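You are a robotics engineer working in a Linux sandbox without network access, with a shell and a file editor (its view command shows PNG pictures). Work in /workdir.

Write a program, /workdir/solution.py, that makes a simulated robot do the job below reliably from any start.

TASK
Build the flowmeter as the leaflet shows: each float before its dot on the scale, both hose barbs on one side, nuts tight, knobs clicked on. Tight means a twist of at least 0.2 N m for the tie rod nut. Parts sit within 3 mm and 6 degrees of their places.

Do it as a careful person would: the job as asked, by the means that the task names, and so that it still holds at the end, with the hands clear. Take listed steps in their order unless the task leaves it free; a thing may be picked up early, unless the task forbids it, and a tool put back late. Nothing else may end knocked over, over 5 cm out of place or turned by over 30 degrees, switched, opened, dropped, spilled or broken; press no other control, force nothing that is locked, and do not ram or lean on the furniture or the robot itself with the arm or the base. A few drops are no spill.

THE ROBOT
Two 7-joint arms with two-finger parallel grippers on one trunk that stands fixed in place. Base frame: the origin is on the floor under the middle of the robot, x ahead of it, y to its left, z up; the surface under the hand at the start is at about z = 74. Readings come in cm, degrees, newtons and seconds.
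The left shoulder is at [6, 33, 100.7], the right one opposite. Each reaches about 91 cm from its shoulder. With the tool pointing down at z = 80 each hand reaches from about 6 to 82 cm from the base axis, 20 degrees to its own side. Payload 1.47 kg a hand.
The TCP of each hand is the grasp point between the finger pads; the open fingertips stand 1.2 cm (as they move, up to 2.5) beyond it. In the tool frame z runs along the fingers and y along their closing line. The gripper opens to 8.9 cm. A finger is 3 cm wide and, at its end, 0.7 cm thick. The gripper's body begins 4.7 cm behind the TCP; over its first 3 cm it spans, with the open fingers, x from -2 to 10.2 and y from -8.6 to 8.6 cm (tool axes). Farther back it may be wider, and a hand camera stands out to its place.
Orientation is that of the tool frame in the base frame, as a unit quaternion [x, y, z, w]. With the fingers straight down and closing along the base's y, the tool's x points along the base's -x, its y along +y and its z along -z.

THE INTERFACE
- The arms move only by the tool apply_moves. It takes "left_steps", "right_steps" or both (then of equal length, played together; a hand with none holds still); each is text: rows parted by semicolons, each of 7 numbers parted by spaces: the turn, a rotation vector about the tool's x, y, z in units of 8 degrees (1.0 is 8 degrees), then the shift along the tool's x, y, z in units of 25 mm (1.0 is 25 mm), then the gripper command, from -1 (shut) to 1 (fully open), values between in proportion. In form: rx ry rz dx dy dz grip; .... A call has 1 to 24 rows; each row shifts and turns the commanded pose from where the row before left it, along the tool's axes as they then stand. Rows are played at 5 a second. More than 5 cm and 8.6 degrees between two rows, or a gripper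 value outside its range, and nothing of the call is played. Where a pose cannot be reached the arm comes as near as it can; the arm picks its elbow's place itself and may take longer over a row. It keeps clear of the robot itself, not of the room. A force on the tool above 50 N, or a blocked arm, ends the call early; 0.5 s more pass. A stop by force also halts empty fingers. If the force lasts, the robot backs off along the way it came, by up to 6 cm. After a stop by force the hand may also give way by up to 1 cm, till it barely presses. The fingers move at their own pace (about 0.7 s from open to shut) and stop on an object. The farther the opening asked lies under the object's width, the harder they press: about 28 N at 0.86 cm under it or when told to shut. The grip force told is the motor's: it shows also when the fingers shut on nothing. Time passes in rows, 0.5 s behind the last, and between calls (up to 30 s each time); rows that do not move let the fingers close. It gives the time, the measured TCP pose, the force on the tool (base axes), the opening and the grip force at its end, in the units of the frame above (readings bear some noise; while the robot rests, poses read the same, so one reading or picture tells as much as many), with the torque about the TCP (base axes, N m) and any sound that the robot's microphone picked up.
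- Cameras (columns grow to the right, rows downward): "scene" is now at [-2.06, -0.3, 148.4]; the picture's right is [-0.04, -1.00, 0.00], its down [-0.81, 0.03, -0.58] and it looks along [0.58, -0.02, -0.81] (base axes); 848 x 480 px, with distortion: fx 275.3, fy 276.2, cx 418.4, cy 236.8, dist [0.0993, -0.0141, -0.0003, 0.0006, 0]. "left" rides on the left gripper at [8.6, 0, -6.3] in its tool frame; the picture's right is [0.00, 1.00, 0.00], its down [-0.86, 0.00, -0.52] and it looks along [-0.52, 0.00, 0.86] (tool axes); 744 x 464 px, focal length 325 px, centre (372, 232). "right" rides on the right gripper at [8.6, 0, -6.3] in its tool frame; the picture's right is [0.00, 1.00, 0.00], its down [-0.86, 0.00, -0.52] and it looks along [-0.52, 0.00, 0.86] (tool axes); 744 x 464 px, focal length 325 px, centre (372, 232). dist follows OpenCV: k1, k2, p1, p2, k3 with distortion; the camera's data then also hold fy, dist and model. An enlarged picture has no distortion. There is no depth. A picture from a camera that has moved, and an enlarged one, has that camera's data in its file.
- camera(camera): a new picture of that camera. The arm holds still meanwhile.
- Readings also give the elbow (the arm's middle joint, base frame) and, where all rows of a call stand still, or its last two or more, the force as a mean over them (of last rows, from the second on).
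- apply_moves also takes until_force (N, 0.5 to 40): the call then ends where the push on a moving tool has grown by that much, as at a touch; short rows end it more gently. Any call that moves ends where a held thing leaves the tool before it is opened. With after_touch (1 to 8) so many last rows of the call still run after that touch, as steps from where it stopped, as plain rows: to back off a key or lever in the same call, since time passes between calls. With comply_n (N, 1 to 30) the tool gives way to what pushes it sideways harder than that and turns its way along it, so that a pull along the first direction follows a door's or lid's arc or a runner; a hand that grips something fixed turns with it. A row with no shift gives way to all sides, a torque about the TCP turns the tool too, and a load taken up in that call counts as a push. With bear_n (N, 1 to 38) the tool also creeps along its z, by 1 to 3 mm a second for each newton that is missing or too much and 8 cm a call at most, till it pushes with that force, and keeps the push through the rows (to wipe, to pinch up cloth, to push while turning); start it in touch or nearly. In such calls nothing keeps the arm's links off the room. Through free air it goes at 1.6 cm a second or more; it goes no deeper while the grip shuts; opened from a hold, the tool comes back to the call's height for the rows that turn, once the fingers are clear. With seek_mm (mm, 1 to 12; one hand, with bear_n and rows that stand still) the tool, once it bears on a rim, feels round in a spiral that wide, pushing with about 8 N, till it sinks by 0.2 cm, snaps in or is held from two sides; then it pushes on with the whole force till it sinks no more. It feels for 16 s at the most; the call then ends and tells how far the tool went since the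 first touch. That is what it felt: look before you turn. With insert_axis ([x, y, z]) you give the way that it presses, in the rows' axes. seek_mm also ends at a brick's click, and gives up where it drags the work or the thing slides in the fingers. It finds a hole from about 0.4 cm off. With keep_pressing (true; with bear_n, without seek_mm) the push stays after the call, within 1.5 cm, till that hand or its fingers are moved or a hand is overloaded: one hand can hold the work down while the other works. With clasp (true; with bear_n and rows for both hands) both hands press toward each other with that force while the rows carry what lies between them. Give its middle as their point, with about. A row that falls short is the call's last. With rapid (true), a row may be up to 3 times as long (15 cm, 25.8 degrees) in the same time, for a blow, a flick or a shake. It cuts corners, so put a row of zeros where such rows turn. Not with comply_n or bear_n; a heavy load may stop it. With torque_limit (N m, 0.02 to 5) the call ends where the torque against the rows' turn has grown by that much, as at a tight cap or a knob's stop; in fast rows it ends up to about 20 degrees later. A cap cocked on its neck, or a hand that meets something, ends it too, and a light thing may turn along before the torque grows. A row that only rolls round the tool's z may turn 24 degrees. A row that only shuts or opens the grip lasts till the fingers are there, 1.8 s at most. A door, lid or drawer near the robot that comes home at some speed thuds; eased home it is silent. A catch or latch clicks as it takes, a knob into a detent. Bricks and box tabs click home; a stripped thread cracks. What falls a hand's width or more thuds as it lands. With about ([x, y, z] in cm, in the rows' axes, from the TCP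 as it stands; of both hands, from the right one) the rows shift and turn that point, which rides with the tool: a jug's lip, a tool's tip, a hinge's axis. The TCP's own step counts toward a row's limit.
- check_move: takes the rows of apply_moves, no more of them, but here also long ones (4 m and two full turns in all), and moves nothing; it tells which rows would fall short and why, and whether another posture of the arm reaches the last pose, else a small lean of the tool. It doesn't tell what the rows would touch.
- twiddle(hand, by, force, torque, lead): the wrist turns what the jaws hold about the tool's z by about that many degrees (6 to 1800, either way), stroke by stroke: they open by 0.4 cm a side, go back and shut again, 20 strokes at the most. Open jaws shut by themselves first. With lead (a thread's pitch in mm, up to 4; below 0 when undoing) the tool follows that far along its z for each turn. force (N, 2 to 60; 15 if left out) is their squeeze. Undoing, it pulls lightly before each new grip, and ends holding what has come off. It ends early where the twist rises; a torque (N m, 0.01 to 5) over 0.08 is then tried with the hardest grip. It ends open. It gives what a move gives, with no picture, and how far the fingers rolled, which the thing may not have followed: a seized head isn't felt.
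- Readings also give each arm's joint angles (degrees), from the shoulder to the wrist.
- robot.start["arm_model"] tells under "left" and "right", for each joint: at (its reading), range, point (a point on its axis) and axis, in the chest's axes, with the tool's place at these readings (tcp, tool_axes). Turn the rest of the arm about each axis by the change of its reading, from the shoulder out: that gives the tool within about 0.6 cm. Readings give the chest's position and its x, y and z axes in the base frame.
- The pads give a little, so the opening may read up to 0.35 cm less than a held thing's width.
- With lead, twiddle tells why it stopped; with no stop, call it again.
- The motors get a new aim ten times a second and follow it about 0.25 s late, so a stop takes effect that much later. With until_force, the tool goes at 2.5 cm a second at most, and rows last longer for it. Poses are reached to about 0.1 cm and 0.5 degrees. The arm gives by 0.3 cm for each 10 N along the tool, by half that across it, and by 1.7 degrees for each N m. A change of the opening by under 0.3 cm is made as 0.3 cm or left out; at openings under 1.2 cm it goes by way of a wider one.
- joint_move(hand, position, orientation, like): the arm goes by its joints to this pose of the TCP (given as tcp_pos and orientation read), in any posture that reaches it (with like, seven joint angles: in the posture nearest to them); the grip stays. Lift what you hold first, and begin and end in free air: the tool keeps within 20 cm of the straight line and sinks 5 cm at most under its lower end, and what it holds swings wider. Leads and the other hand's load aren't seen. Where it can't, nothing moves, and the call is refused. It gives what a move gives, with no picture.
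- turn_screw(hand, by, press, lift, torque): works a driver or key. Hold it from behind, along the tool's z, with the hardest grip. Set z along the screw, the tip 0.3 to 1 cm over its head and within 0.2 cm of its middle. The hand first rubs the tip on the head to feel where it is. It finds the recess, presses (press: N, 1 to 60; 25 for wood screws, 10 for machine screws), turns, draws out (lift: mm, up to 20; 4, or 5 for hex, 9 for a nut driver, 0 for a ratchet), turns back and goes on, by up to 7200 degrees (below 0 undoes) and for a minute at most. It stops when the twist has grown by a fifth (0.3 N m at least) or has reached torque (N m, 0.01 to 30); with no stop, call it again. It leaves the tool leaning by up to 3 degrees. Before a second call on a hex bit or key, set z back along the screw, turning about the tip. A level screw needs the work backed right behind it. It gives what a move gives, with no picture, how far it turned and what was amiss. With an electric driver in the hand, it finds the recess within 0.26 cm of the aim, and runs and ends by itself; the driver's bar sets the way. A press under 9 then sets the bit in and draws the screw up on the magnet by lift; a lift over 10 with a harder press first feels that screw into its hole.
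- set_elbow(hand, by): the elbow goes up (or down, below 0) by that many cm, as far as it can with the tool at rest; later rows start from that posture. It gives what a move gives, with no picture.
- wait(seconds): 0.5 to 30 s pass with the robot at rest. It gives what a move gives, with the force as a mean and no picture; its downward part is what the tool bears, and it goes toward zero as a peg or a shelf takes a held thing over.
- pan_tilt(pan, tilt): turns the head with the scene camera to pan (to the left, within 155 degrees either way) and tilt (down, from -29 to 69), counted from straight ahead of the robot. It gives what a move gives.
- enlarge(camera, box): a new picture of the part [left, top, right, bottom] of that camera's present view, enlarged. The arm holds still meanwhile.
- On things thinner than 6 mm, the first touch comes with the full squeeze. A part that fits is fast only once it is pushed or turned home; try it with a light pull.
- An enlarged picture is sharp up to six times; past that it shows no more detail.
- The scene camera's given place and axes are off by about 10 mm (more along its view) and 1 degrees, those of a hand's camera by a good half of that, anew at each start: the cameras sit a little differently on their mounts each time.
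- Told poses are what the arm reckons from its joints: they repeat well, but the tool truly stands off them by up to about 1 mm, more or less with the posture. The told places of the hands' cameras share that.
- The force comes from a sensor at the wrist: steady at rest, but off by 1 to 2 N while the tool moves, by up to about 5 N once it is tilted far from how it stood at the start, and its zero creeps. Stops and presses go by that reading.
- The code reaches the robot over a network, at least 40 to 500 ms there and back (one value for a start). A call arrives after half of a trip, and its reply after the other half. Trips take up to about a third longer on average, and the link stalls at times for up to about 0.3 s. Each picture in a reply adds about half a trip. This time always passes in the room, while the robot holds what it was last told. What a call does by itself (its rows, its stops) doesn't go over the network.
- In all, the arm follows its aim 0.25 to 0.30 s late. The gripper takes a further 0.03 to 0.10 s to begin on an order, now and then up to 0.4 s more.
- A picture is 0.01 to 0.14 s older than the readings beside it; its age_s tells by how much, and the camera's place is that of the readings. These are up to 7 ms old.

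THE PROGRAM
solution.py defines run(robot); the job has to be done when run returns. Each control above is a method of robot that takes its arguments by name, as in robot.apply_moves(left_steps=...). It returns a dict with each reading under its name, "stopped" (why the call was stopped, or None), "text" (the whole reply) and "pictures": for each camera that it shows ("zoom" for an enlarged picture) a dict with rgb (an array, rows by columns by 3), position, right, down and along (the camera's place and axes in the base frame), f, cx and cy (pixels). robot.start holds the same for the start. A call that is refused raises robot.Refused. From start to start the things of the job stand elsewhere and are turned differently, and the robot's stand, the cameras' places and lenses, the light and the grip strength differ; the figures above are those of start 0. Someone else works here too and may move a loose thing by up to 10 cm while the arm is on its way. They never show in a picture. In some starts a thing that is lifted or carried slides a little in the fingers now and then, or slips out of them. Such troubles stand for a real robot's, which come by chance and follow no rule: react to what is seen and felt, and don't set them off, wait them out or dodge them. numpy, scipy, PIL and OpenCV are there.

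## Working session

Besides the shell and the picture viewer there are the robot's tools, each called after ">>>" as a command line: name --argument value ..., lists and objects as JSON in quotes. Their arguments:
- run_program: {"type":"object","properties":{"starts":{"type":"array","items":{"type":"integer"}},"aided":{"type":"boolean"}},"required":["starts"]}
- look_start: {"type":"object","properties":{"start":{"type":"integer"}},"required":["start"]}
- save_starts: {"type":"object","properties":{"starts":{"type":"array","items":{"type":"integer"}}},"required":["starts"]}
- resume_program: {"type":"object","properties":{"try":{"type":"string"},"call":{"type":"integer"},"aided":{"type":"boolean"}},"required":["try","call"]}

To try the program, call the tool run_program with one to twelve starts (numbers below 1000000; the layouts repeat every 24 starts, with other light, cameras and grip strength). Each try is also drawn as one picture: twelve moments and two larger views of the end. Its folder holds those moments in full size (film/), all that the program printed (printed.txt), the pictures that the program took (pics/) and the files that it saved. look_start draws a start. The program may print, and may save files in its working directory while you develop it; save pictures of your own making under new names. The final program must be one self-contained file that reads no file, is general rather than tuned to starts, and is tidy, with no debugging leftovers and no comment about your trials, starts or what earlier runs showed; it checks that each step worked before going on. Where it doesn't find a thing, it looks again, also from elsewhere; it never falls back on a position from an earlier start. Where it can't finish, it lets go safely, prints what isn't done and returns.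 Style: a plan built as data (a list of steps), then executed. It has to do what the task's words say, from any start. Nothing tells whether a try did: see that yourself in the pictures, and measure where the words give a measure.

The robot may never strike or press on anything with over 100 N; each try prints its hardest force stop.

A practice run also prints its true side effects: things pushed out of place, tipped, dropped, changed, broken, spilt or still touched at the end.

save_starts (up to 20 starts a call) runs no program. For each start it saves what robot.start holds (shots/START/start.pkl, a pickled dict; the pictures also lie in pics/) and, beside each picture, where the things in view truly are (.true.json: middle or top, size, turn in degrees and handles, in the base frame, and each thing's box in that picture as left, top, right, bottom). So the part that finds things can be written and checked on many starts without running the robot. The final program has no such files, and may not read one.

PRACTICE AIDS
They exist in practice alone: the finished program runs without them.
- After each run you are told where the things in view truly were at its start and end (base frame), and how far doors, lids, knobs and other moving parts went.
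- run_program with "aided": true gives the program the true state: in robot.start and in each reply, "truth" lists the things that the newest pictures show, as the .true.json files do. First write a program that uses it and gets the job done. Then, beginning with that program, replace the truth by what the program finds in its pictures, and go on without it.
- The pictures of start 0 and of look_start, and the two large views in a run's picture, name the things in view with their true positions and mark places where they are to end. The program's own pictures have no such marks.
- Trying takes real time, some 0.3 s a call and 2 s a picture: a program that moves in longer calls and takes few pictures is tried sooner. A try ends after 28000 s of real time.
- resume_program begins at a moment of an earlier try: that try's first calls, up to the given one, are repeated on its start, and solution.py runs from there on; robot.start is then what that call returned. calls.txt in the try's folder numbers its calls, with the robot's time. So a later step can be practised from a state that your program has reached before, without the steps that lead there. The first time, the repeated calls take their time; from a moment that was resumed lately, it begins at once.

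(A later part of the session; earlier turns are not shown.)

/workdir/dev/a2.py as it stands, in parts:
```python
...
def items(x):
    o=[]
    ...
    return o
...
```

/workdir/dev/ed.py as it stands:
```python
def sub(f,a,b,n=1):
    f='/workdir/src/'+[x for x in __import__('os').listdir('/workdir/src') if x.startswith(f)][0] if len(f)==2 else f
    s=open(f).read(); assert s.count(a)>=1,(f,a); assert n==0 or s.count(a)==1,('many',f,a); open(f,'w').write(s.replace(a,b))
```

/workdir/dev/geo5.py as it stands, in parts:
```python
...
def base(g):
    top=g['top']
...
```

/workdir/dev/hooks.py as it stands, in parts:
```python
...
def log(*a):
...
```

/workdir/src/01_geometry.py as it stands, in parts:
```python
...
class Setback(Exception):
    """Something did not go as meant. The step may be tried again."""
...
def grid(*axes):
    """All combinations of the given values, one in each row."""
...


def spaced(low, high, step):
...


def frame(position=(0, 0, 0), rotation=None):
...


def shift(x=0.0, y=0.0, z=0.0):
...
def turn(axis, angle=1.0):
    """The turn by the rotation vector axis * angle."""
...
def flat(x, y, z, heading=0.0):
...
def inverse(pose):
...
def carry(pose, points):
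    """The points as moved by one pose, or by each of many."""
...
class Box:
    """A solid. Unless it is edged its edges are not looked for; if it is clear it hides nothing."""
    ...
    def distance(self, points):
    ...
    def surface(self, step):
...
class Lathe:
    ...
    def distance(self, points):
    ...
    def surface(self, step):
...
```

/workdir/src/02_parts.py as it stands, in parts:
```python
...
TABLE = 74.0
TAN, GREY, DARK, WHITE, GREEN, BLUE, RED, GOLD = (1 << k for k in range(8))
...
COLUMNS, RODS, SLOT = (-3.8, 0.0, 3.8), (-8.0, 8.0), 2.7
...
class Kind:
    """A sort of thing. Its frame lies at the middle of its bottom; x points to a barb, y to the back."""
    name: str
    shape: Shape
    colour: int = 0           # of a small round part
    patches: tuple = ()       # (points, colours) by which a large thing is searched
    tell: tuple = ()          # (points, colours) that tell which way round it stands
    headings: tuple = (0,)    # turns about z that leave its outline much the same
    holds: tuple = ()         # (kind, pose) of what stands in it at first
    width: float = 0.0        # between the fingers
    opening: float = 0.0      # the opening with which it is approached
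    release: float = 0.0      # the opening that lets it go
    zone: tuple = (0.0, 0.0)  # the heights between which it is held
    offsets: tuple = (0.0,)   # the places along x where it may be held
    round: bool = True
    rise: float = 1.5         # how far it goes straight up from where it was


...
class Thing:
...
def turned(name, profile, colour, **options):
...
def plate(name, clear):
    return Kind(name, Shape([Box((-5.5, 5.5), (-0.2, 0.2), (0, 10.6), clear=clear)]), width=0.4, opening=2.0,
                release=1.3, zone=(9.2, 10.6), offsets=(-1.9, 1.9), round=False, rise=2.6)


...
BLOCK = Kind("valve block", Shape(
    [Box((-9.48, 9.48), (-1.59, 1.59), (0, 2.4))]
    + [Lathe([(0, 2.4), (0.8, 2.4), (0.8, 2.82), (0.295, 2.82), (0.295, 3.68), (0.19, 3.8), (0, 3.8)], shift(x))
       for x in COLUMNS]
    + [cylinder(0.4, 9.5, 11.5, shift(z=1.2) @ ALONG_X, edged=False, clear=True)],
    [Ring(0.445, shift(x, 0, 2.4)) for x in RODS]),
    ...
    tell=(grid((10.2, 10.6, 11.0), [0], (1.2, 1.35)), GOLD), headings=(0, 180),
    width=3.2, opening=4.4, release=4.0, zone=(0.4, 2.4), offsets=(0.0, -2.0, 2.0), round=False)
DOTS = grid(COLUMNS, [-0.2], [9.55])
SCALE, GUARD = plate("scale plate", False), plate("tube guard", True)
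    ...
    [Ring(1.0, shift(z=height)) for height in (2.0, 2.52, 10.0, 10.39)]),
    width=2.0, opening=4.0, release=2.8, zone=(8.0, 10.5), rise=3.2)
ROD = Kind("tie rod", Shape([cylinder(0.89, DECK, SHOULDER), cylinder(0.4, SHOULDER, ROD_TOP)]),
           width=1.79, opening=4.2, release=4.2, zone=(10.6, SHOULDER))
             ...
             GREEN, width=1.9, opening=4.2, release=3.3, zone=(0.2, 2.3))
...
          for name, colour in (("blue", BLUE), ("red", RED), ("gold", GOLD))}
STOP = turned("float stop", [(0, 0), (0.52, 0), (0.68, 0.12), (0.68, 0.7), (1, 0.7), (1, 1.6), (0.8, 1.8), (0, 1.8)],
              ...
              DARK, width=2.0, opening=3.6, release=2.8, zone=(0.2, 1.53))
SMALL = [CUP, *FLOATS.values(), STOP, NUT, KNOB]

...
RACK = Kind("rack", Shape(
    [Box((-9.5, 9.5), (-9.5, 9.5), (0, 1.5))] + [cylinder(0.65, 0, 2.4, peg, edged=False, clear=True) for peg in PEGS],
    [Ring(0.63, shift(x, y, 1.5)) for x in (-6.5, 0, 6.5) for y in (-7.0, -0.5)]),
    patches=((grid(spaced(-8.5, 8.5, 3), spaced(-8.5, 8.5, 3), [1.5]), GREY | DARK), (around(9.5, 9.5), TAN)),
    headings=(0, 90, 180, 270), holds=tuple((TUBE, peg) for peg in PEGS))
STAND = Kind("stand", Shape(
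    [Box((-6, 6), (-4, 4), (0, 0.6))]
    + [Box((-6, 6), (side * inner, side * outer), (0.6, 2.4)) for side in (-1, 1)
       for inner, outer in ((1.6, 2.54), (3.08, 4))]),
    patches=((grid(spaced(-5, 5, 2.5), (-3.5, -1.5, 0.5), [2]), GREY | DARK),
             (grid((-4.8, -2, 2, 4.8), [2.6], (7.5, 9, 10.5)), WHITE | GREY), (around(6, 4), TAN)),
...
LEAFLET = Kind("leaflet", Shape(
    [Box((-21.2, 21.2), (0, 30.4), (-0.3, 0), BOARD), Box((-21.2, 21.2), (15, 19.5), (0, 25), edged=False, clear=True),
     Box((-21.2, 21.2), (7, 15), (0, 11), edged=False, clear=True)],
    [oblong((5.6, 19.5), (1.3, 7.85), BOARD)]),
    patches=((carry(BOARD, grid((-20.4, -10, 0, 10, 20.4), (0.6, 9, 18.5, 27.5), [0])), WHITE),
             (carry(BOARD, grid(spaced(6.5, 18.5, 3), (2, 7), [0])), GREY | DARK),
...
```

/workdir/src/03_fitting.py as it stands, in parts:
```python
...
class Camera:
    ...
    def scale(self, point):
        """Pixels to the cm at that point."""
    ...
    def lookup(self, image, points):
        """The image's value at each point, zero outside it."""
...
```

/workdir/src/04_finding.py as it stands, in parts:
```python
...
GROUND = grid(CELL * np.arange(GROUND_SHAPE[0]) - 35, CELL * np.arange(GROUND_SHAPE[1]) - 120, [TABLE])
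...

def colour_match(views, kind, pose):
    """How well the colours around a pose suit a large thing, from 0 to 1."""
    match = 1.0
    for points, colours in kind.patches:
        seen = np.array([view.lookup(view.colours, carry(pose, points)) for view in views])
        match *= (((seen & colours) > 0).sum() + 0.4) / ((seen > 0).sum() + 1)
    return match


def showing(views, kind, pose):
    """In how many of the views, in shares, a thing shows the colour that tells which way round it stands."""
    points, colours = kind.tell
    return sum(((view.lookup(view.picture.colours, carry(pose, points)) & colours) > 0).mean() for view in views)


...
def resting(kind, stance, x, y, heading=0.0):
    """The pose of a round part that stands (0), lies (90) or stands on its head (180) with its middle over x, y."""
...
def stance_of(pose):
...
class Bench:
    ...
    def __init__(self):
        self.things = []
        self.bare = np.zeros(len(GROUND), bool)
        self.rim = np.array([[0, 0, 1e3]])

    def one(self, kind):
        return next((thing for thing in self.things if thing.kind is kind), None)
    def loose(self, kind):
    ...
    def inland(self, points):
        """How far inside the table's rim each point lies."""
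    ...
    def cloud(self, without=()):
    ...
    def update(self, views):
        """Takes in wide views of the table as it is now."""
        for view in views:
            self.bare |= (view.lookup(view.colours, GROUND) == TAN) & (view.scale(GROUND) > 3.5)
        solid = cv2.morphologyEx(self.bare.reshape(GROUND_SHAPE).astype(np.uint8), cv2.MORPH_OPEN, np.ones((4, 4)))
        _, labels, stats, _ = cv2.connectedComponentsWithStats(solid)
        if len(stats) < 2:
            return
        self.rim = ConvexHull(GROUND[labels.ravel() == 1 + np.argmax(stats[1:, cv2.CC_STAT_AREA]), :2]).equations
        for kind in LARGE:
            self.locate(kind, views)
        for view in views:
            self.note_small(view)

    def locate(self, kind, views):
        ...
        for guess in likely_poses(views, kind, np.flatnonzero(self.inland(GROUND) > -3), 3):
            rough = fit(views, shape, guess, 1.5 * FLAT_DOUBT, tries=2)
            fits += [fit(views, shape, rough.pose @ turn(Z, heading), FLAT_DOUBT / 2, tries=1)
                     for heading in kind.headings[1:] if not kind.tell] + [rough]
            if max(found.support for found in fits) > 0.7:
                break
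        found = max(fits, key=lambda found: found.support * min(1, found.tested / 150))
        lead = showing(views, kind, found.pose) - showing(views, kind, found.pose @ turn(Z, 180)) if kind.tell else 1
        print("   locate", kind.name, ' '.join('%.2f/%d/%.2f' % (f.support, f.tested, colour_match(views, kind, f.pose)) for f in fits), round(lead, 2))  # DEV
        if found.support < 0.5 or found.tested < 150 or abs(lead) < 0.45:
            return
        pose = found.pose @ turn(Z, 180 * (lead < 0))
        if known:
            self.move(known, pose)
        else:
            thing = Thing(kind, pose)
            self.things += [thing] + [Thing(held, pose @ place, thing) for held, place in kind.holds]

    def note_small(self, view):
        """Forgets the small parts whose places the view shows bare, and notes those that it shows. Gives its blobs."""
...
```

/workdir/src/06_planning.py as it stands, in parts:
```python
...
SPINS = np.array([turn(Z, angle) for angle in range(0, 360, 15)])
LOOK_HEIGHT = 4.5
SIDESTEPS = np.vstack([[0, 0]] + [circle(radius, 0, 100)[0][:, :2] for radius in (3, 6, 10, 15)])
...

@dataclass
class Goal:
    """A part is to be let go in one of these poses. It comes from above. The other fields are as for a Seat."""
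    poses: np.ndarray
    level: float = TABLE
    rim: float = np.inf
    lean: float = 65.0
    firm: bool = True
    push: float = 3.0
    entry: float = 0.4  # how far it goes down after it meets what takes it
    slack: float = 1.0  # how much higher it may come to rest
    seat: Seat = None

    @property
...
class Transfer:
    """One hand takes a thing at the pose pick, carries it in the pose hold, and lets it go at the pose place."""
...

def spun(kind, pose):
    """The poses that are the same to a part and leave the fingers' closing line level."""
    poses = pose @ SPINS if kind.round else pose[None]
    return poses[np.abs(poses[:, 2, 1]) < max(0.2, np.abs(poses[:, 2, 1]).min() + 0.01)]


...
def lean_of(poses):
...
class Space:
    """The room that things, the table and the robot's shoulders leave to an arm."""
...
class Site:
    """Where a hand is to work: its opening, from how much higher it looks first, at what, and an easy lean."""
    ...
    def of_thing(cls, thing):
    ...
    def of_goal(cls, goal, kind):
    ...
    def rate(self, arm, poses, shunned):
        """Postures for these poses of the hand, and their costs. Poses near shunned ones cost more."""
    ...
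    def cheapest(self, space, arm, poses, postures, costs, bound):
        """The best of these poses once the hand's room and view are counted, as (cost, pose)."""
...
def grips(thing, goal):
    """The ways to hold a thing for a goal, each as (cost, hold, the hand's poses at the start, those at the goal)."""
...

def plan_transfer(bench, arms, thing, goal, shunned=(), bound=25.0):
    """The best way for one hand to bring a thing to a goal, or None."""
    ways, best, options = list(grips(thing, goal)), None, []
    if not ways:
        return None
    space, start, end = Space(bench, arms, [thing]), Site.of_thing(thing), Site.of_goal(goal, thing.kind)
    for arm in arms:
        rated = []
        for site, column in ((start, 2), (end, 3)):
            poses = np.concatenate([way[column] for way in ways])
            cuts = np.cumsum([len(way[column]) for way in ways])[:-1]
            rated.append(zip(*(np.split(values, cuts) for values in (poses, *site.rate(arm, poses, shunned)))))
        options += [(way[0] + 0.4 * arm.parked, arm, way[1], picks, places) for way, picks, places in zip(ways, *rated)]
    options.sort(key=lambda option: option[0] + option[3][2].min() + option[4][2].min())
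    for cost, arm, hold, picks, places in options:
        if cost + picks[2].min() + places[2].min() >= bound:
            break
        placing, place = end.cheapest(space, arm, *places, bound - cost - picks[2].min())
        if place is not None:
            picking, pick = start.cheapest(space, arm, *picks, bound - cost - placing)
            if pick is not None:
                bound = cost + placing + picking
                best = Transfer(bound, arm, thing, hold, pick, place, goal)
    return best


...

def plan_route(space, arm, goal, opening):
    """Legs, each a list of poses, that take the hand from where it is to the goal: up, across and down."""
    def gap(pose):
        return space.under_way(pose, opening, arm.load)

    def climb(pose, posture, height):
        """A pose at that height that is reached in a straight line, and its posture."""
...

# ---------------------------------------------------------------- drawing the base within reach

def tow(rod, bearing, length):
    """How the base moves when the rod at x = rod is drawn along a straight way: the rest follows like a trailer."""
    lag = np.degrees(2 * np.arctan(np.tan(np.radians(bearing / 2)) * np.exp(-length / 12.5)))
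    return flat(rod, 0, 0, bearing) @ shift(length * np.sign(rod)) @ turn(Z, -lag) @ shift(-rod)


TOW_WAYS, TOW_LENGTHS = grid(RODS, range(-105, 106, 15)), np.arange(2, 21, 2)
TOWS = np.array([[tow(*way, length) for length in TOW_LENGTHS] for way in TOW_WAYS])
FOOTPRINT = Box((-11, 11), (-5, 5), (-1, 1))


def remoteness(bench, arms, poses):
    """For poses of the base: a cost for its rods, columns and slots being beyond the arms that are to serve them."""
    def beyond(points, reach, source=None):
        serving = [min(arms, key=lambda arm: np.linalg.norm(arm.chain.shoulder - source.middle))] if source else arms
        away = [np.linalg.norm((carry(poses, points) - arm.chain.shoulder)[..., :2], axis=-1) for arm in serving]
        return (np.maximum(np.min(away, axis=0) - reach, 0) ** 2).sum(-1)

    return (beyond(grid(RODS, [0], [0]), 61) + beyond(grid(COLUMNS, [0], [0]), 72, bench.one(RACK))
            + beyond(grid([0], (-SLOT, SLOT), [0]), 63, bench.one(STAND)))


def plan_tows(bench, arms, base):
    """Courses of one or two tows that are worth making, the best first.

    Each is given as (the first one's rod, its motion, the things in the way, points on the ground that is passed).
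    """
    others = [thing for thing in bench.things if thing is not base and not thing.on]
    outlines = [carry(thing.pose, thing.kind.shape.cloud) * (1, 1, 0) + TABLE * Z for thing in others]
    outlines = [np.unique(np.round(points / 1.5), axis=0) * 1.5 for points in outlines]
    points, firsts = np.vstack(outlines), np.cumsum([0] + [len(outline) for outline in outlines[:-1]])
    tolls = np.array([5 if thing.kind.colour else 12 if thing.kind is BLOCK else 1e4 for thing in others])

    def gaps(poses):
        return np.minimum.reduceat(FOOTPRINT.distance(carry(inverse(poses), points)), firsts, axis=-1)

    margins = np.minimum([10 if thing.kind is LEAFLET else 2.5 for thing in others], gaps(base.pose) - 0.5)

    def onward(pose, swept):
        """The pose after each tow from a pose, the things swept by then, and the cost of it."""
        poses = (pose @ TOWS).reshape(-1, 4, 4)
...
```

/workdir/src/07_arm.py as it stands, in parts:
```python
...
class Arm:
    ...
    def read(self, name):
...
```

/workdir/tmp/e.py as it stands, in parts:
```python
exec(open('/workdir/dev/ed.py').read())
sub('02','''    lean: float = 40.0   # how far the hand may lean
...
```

View /workdir/tmp/m.png

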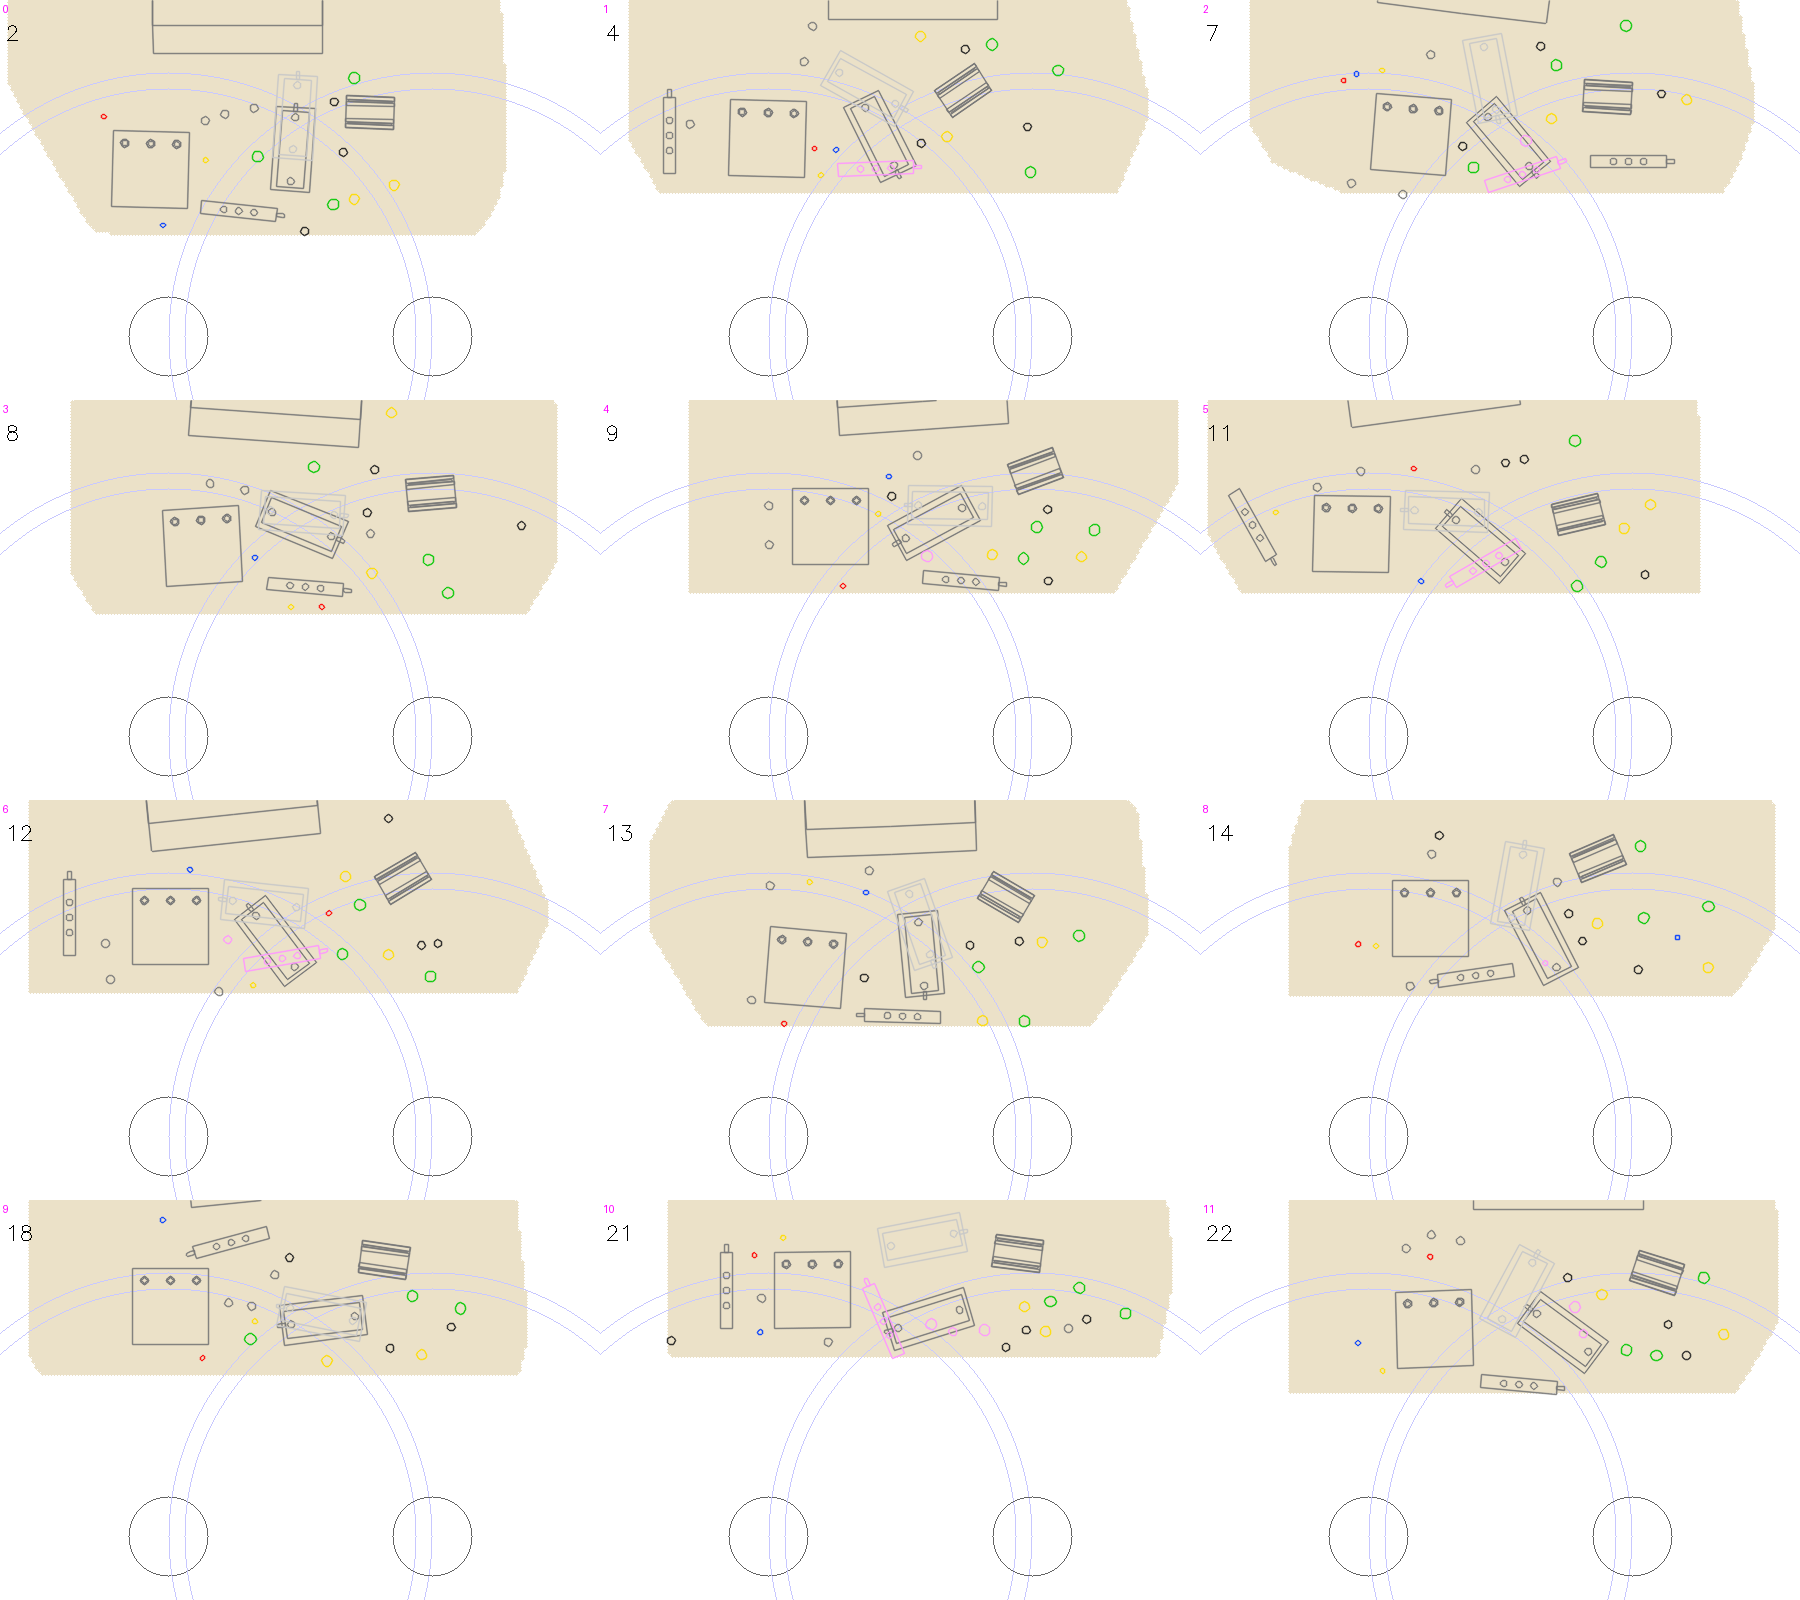

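```bash
cd /workdir && python - <<'EOF'
s=open('src/06_planning.py').read()
top=s[:s.index('def plan_transfer')]
route=s[s.index('def plan_route'):s.index('# ---------------------------------------------------------------- drawing')]
top=top.replace('''def spun(kind, pose):''','''@dataclass
class Course:
    """A tow of the base: the rod's x, the bearing and the length. Things in the way must first leave the ground."""
    rod: float
    bearing: float
    length: float
    arm: "Arm"
    grip: np.ndarray
    in_the_way: list
    ground: np.ndarray


def spun(kind, pose):''')
top=top.replace("LOOK_HEIGHT = 4.5","LOOK_HEIGHT, ROD_LOOK_HEIGHT = 4.5, 7.0")
new=top+route+'''def tow(rod, bearing, length):
    """How the base moves when the rod at x = rod is drawn along a straight way: the rest follows like a trailer."""
    lag = np.degrees(2 * np.arctan(np.tan(np.radians(bearing / 2)) * np.exp(-length / 12.5)))
    return flat(rod, 0, 0, bearing) @ shift(length * np.sign(rod)) @ turn(Z, -lag) @ shift(-rod)


TOW_LENGTHS = np.arange(2, 21, 2)
TOWS = grid(RODS, range(-105, 106, 15), TOW_LENGTHS)
TOW_MOTIONS = np.array([tow(*row) for row in TOWS])
FOOTPRINT = Box((-11, 11), (-5, 5), (-1, 1))


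class Planner:
    """Chooses hands, holds and poses. It avoids hand poses near the shunned ones, which have led to setbacks."""

    def __init__(self, bench, arms):
        self.bench, self.arms, self.shunned = bench, arms, []

    def space(self, *without):
        return Space(self.bench, self.arms, without)

    def nearest_arm(self, point):
        return min(self.arms, key=lambda arm: np.linalg.norm(arm.chain.shoulder - point))

    def transfer(self, thing, goal, bound=25.0):
        """The best way for one hand to bring a thing to a goal, or None."""
        ways, best, options = list(grips(thing, goal)), None, []
        if not ways:
            return None
        space, start, end = self.space(thing), Site.of_thing(thing), Site.of_goal(goal, thing.kind)
        for arm in self.arms:
            rated = []
            for site, column in ((start, 2), (end, 3)):
                poses = np.concatenate([way[column] for way in ways])
                cuts = np.cumsum([len(way[column]) for way in ways])[:-1]
                rated.append(zip(*(np.split(values, cuts) for values in (poses, *site.rate(arm, poses, self.shunned)))))
            options += [(way[0] + 0.4 * arm.parked, arm, way[1], *ends) for way, *ends in zip(ways, *rated)]
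        options.sort(key=lambda option: option[0] + option[3][2].min() + option[4][2].min())
        for cost, arm, hold, picks, places in options:
            if cost + picks[2].min() + places[2].min() >= bound:
                break
            placing, place = end.cheapest(space, arm, *places, bound - cost - picks[2].min())
            if place is not None:
                picking, pick = start.cheapest(space, arm, *picks, bound - cost - placing)
                if pick is not None:
                    bound = cost + placing + picking
                    best = Transfer(bound, arm, thing, hold, pick, place, goal)
        return best

    def placing(self, arm, goal):
        """The best pose in which a hand lets go of its load at a goal, or None."""
        poses, site = goal.poses @ inverse(arm.load.pose), Site.of_goal(goal, arm.load.kind)
        poses = poses[lean_of(poses) < goal.lean + 10]
        if len(poses):
            return site.cheapest(self.space(), arm, poses, *site.rate(arm, poses, self.shunned), np.inf)[1]
        return None

    def lookout(self, arm, point):
        """A pose of the hand for a close look at a point."""
        poses = np.concatenate([frame(point + 2.5 * Z) @ SPINS @ turn(Y, 180 + pitch) @ shift(z=-2.5)
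                                for pitch in (-30, -15, 0, 15, 30)])
        site = Site(arm.opening, 0.0, point, 35)
        _, pose = site.cheapest(self.space(), arm, poses, *site.rate(arm, poses, self.shunned + [arm.aim]), np.inf)
        if pose is None:
            raise Setback("there is no room for a close look")
        return pose

    # -- halts on the table

    def halts(self, thing, stance, toward, keep_out=np.zeros((0, 3)), drop=0.0):
        """Goals on bare parts of the table where a thing may be put down on its way to a point, the handiest first."""
        bench, shape = self.bench, thing.kind.shape
        spots = GROUND[bench.bare & (bench.inland(GROUND) > 3)][::5]
        headings = range(0, 360 if stance == 90 or not thing.kind.round else 1, 30)
        poses = np.array([resting(thing.kind, stance, 0, 0, heading) for heading in headings])
        spine = carry(poses, grid(spaced(shape.low[0], shape.high[0], 3), [0], [0])) + spots[:, None, None]
        taken = cKDTree(np.vstack([bench.cloud([thing])[::3], keep_out])[:, :2])
        room = np.minimum(taken.query(spine[..., :2])[0] - shape.high[1], bench.inland(spine) - 2).min(-1)
        costs = 0.3 * np.maximum(0, 8 - room.max(1)) ** 1.5 + 0.02 * np.linalg.norm(spots - thing.middle, axis=1)
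        for point in (thing.middle, toward):
            costs += ((np.linalg.norm((spots - self.nearest_arm(point).chain.shoulder)[:, :2], axis=1) - 50) / 12) ** 2
        costs[room.max(1) < 2] = np.inf
        for _ in range(8):
            if np.isfinite(costs).any():
                best = np.argmin(costs)
                costs[np.linalg.norm(spots - spots[best], axis=1) < 6] = np.inf
                roomy = shift(*spots[best, :2], drop) @ poses[room[best] >= np.clip(room[best].max() - 1, 2, 4)]
                yield Goal(np.concatenate([spun(thing.kind, pose) for pose in roomy]), firm=not drop)

    def detour(self, thing, goal):
        """A transfer on the table after which a part can be brought to its goal, or None."""
        now, was = stance_of(thing.pose), thing.pose
        if thing.kind in (SCALE, GUARD):
            return None
        for stance, drop in {0: [(0, 0.0)], 90: [(90, 0.0), (0, 0.7)], 180: [(90, 0.7), (180, 0.0)]}[now]:
            for halt in self.halts(thing, stance, goal.poses[0, :3, 3], drop=drop):
                options, groups = [], min(6, len(halt.poses)) if stance == 90 or not thing.kind.round else 1
                for poses in np.array_split(halt.poses, groups):
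                    if first := self.transfer(thing, replace(halt, poses=poses)):
                        thing.pose = shift(z=-drop) @ first.place @ first.hold
                        second = self.transfer(thing, goal)
                        thing.pose = was
                        if second or now == 180:
                            options.append((first.cost + (second.cost if second else 25), first))
                if options:
                    return min(options, key=lambda option: option[0])[1]
        return None

    def clearing(self, thing, toward, keep_out):
        """A transfer that takes a thing off the ground that is to be kept free, or None."""
        transfers = (self.transfer(thing, halt) for halt in self.halts(thing, stance_of(thing.pose), toward, keep_out))
        return next(filter(None, transfers), None)

    # -- drawing the base within reach

    def remoteness(self, poses):
        """For poses of the base: a cost for its rods, columns and slots being far from the arms that serve them."""
        def beyond(points, reach, source=None):
            away = [np.linalg.norm((carry(poses, points) - arm.chain.shoulder)[..., :2], axis=-1)
                    for arm in ([self.nearest_arm(source.middle)] if source else self.arms)]
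            return (np.maximum(np.min(away, axis=0) - reach, 0) ** 2).sum(-1)

        return (beyond(grid(RODS, [0], [0]), 61.5) + beyond(grid(COLUMNS, [0], [0]), 72, self.bench.one(RACK))
                + beyond(grid([0], (-SLOT, SLOT), [0]), 64, self.bench.one(STAND)))

    def tow_series(self, base):
        """Series of one or two rows of TOWS that are worth their effort, the best first, with the things they sweep."""
        others = [thing for thing in self.bench.things if thing is not base and not thing.on]
        outlines = [1.5 * np.unique(np.round(carry(thing.pose, thing.kind.shape.cloud) * (1, 1, 0) / 1.5), axis=0)
                    for thing in others]
        points, firsts = np.vstack(outlines) + TABLE * Z, np.cumsum([0] + [len(outline) for outline in outlines[:-1]])
        tolls = np.array([5 if thing.kind.colour else 12 if thing.kind is BLOCK else 1e4 for thing in others])

        def gaps(poses):
            return np.minimum.reduceat(FOOTPRINT.distance(carry(inverse(poses), points)), firsts, axis=-1)

        def onward(pose, swept):
            """For each tow from a pose: where the base ends, the things swept by then, and the cost of both."""
            poses = pose @ TOW_MOTIONS
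            over_the_rim = self.bench.inland(carry(poses, FOOTPRINT.surface(30))).min(1) < 1.5
            hits = np.column_stack([gaps(poses) < margins, over_the_rim]).reshape(-1, len(TOW_LENGTHS), len(others) + 1)
            hits = np.logical_or.accumulate(hits, axis=1).reshape(len(poses), -1)
            swept = swept | hits[:, :-1]
            return poses, swept, self.remoteness(poses) + swept @ tolls + 1e4 * hits[:, -1]

        margins = np.minimum([10 if thing.kind is LEAFLET else 2.5 for thing in others], gaps(base.pose) - 0.5)
        series, efforts, worth = [], 3 + 0.1 * TOWS[:, 2], self.remoteness(base.pose) - 3
        for first, (pose, swept, cost) in enumerate(zip(*onward(base.pose, False))):
            if swept @ tolls + efforts[first] < worth and cost < 1e4:
                _, both, costs = onward(pose, swept)
                second = np.argmin(costs + efforts)
                series += [(cost + efforts[first], [first], swept),
                           (costs[second] + efforts[first] + efforts[second], [first, second], both[second])]
        return [(TOWS[rows], [thing for thing, hit in zip(others, swept) if hit])
                for cost, rows, swept in sorted(series, key=lambda entry: entry[0]) if cost < worth]

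    def course(self, base):
        """The next tow that brings the base nearer, or None if there is no need or no way."""
        space = self.space()
        for tows, swept in self.tow_series(base)[:20]:
            rod = Thing(ROD, base.pose @ shift(tows[0, 0]))
            way = carry(base.pose @ tow(*tows[0]), tows[0, 0] * X) - rod.pose[:3, 3]
            poses = np.concatenate([begin for _, _, begin, _ in grips(rod, Goal(spun(ROD, rod.pose), lean=50))])
            site, options = replace(Site.of_thing(rod), raised=ROD_LOOK_HEIGHT), []
            for arm in self.arms:
                postures, costs = site.rate(arm, poses, self.shunned)
                costs += site.rate(arm, shift(*way) @ poses, ())[1]
                options.append((*site.cheapest(space, arm, poses, postures, costs, 30.0), arm))
            _, grip, arm = min(options, key=lambda option: option[0])
            if grip is not None:
                passed = [base.pose]
                for x, bearing, length in tows:
                    passed += [passed[-1] @ tow(x, bearing, part) for part in spaced(0, length, 2)]
                ground = carry(np.array(passed), FOOTPRINT.surface(2.0) * (1.1, 1.2, 0)).reshape(-1, 3)
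                return Course(*tows[0], arm, grip, swept, ground)
        return None
'''
open('src/06_planning.py','w').write(new)

exec(open('/workdir/dev/ed.py').read())
sub('02','''    round: bool = True
    rise: float = 1.5         # how far it goes straight up from where it was
''','''    round: bool = True
''')
sub('02',', round=False, rise=2.6)',', round=False)')
sub('02',', zone=(8.0, 10.5), rise=3.2)',', zone=(8.0, 10.5))')
sub('04','''        self.rim = np.array([[0, 0, 1e3]])
''','''        self.rim = np.array([[0, 0, 1e3]])
        self.dots = {}  # for each column, the float that the scale's dot asks for
''')
sub('04','''        for view in views:
            self.note_small(view)
''','''        for view in views:
            self.note_small(view)
        if self.loose(SCALE) and not self.dots:
            self.read_scale(self.one(SCALE), views)

    def read_scale(self, scale, views):
        seen = np.array([view.lookup(view.picture.colours, carry(scale.pose, DOTS + offset))
                         for view in views for offset in grid((-0.3, 0, 0.3), [0], (-0.3, 0, 0.3))])
        votes = np.array([(seen == kind.colour).sum(0) for kind in FLOATS])
        if votes.max(0).min() >= 4 and len(set(votes.argmax(0))) == len(FLOATS):
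            self.dots = {x: FLOATS[index] for x, index in zip(COLUMNS, votes.argmax(0))}
''')
sub('02','''FLOATS = {colour: turned(f"{name} float", [(0, 0), (0.38, 0), (0.59, 0.39), (0.59, 2.1), (0.49, 2.2), (0, 2.2)],
                         colour, width=1.2, opening=2.8, release=2.0, zone=(0.45, 2.1))
          for name, colour in (("blue", BLUE), ("red", RED), ("gold", GOLD))}''','''FLOATS = [turned(f"{name} float", [(0, 0), (0.38, 0), (0.59, 0.39), (0.59, 2.1), (0.49, 2.2), (0, 2.2)],
                 colour, width=1.2, opening=2.8, release=2.0, zone=(0.45, 2.1))
          for name, colour in (("blue", BLUE), ("red", RED), ("gold", GOLD))]''')
sub('02','*FLOATS.values()','*FLOATS')
s=open('src/04_finding.py').read()
a=s.index('def colour_match'); b=s.index('def showing')
s=s[:a]+s[b:]
s=''.join(l for l in s.splitlines(True) if 'print("   locate"' not in l)
s=s.replace('''        if found.support < 0.5 or found.tested < 150 or abs(lead) < 0.45:''','''        log("locate", kind.name, *fits, round(lead, 2))  # DEV
        if found.support < 0.5 or found.tested < 150 or abs(lead) < 0.45:''')
open('src/04_finding.py','w').write(s)
import pickle
r=pickle.load(open('runs/013_start3/rec.pkl','rb')); print({k:v for k,v in r['calls'][507]['reply'].items() if not k.startswith(('left','right','text','chest'))})
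print({k:v for k,v in r['calls'][428]['reply'].items() if not k.startswith(('left','right','text','chest'))})
EOF
```

```text
{'stopped': "stopped in row 24 (right hand): the force on the tool changed by as much as was asked; the commanded pose now lies on the row's line, as far along as the tool got", 'time_s': 1350.4, 'head pan, tilt': [4.9, 56.8], 'heard': 'snap', 'stopped in row 24 (right hand)': "the force on the tool changed by as much as was asked; the commanded pose now lies on the row's line, as far along as the tool got", 'pictures': {}}
{'stopped': 'the twist at the wrist rose to the torque asked for', 'time_s': 1021.7, 'head pan, tilt': [4.9, 56.8], 'fingers rolled': 133.0, 'strokes': 3, 'pictures': {}}
```

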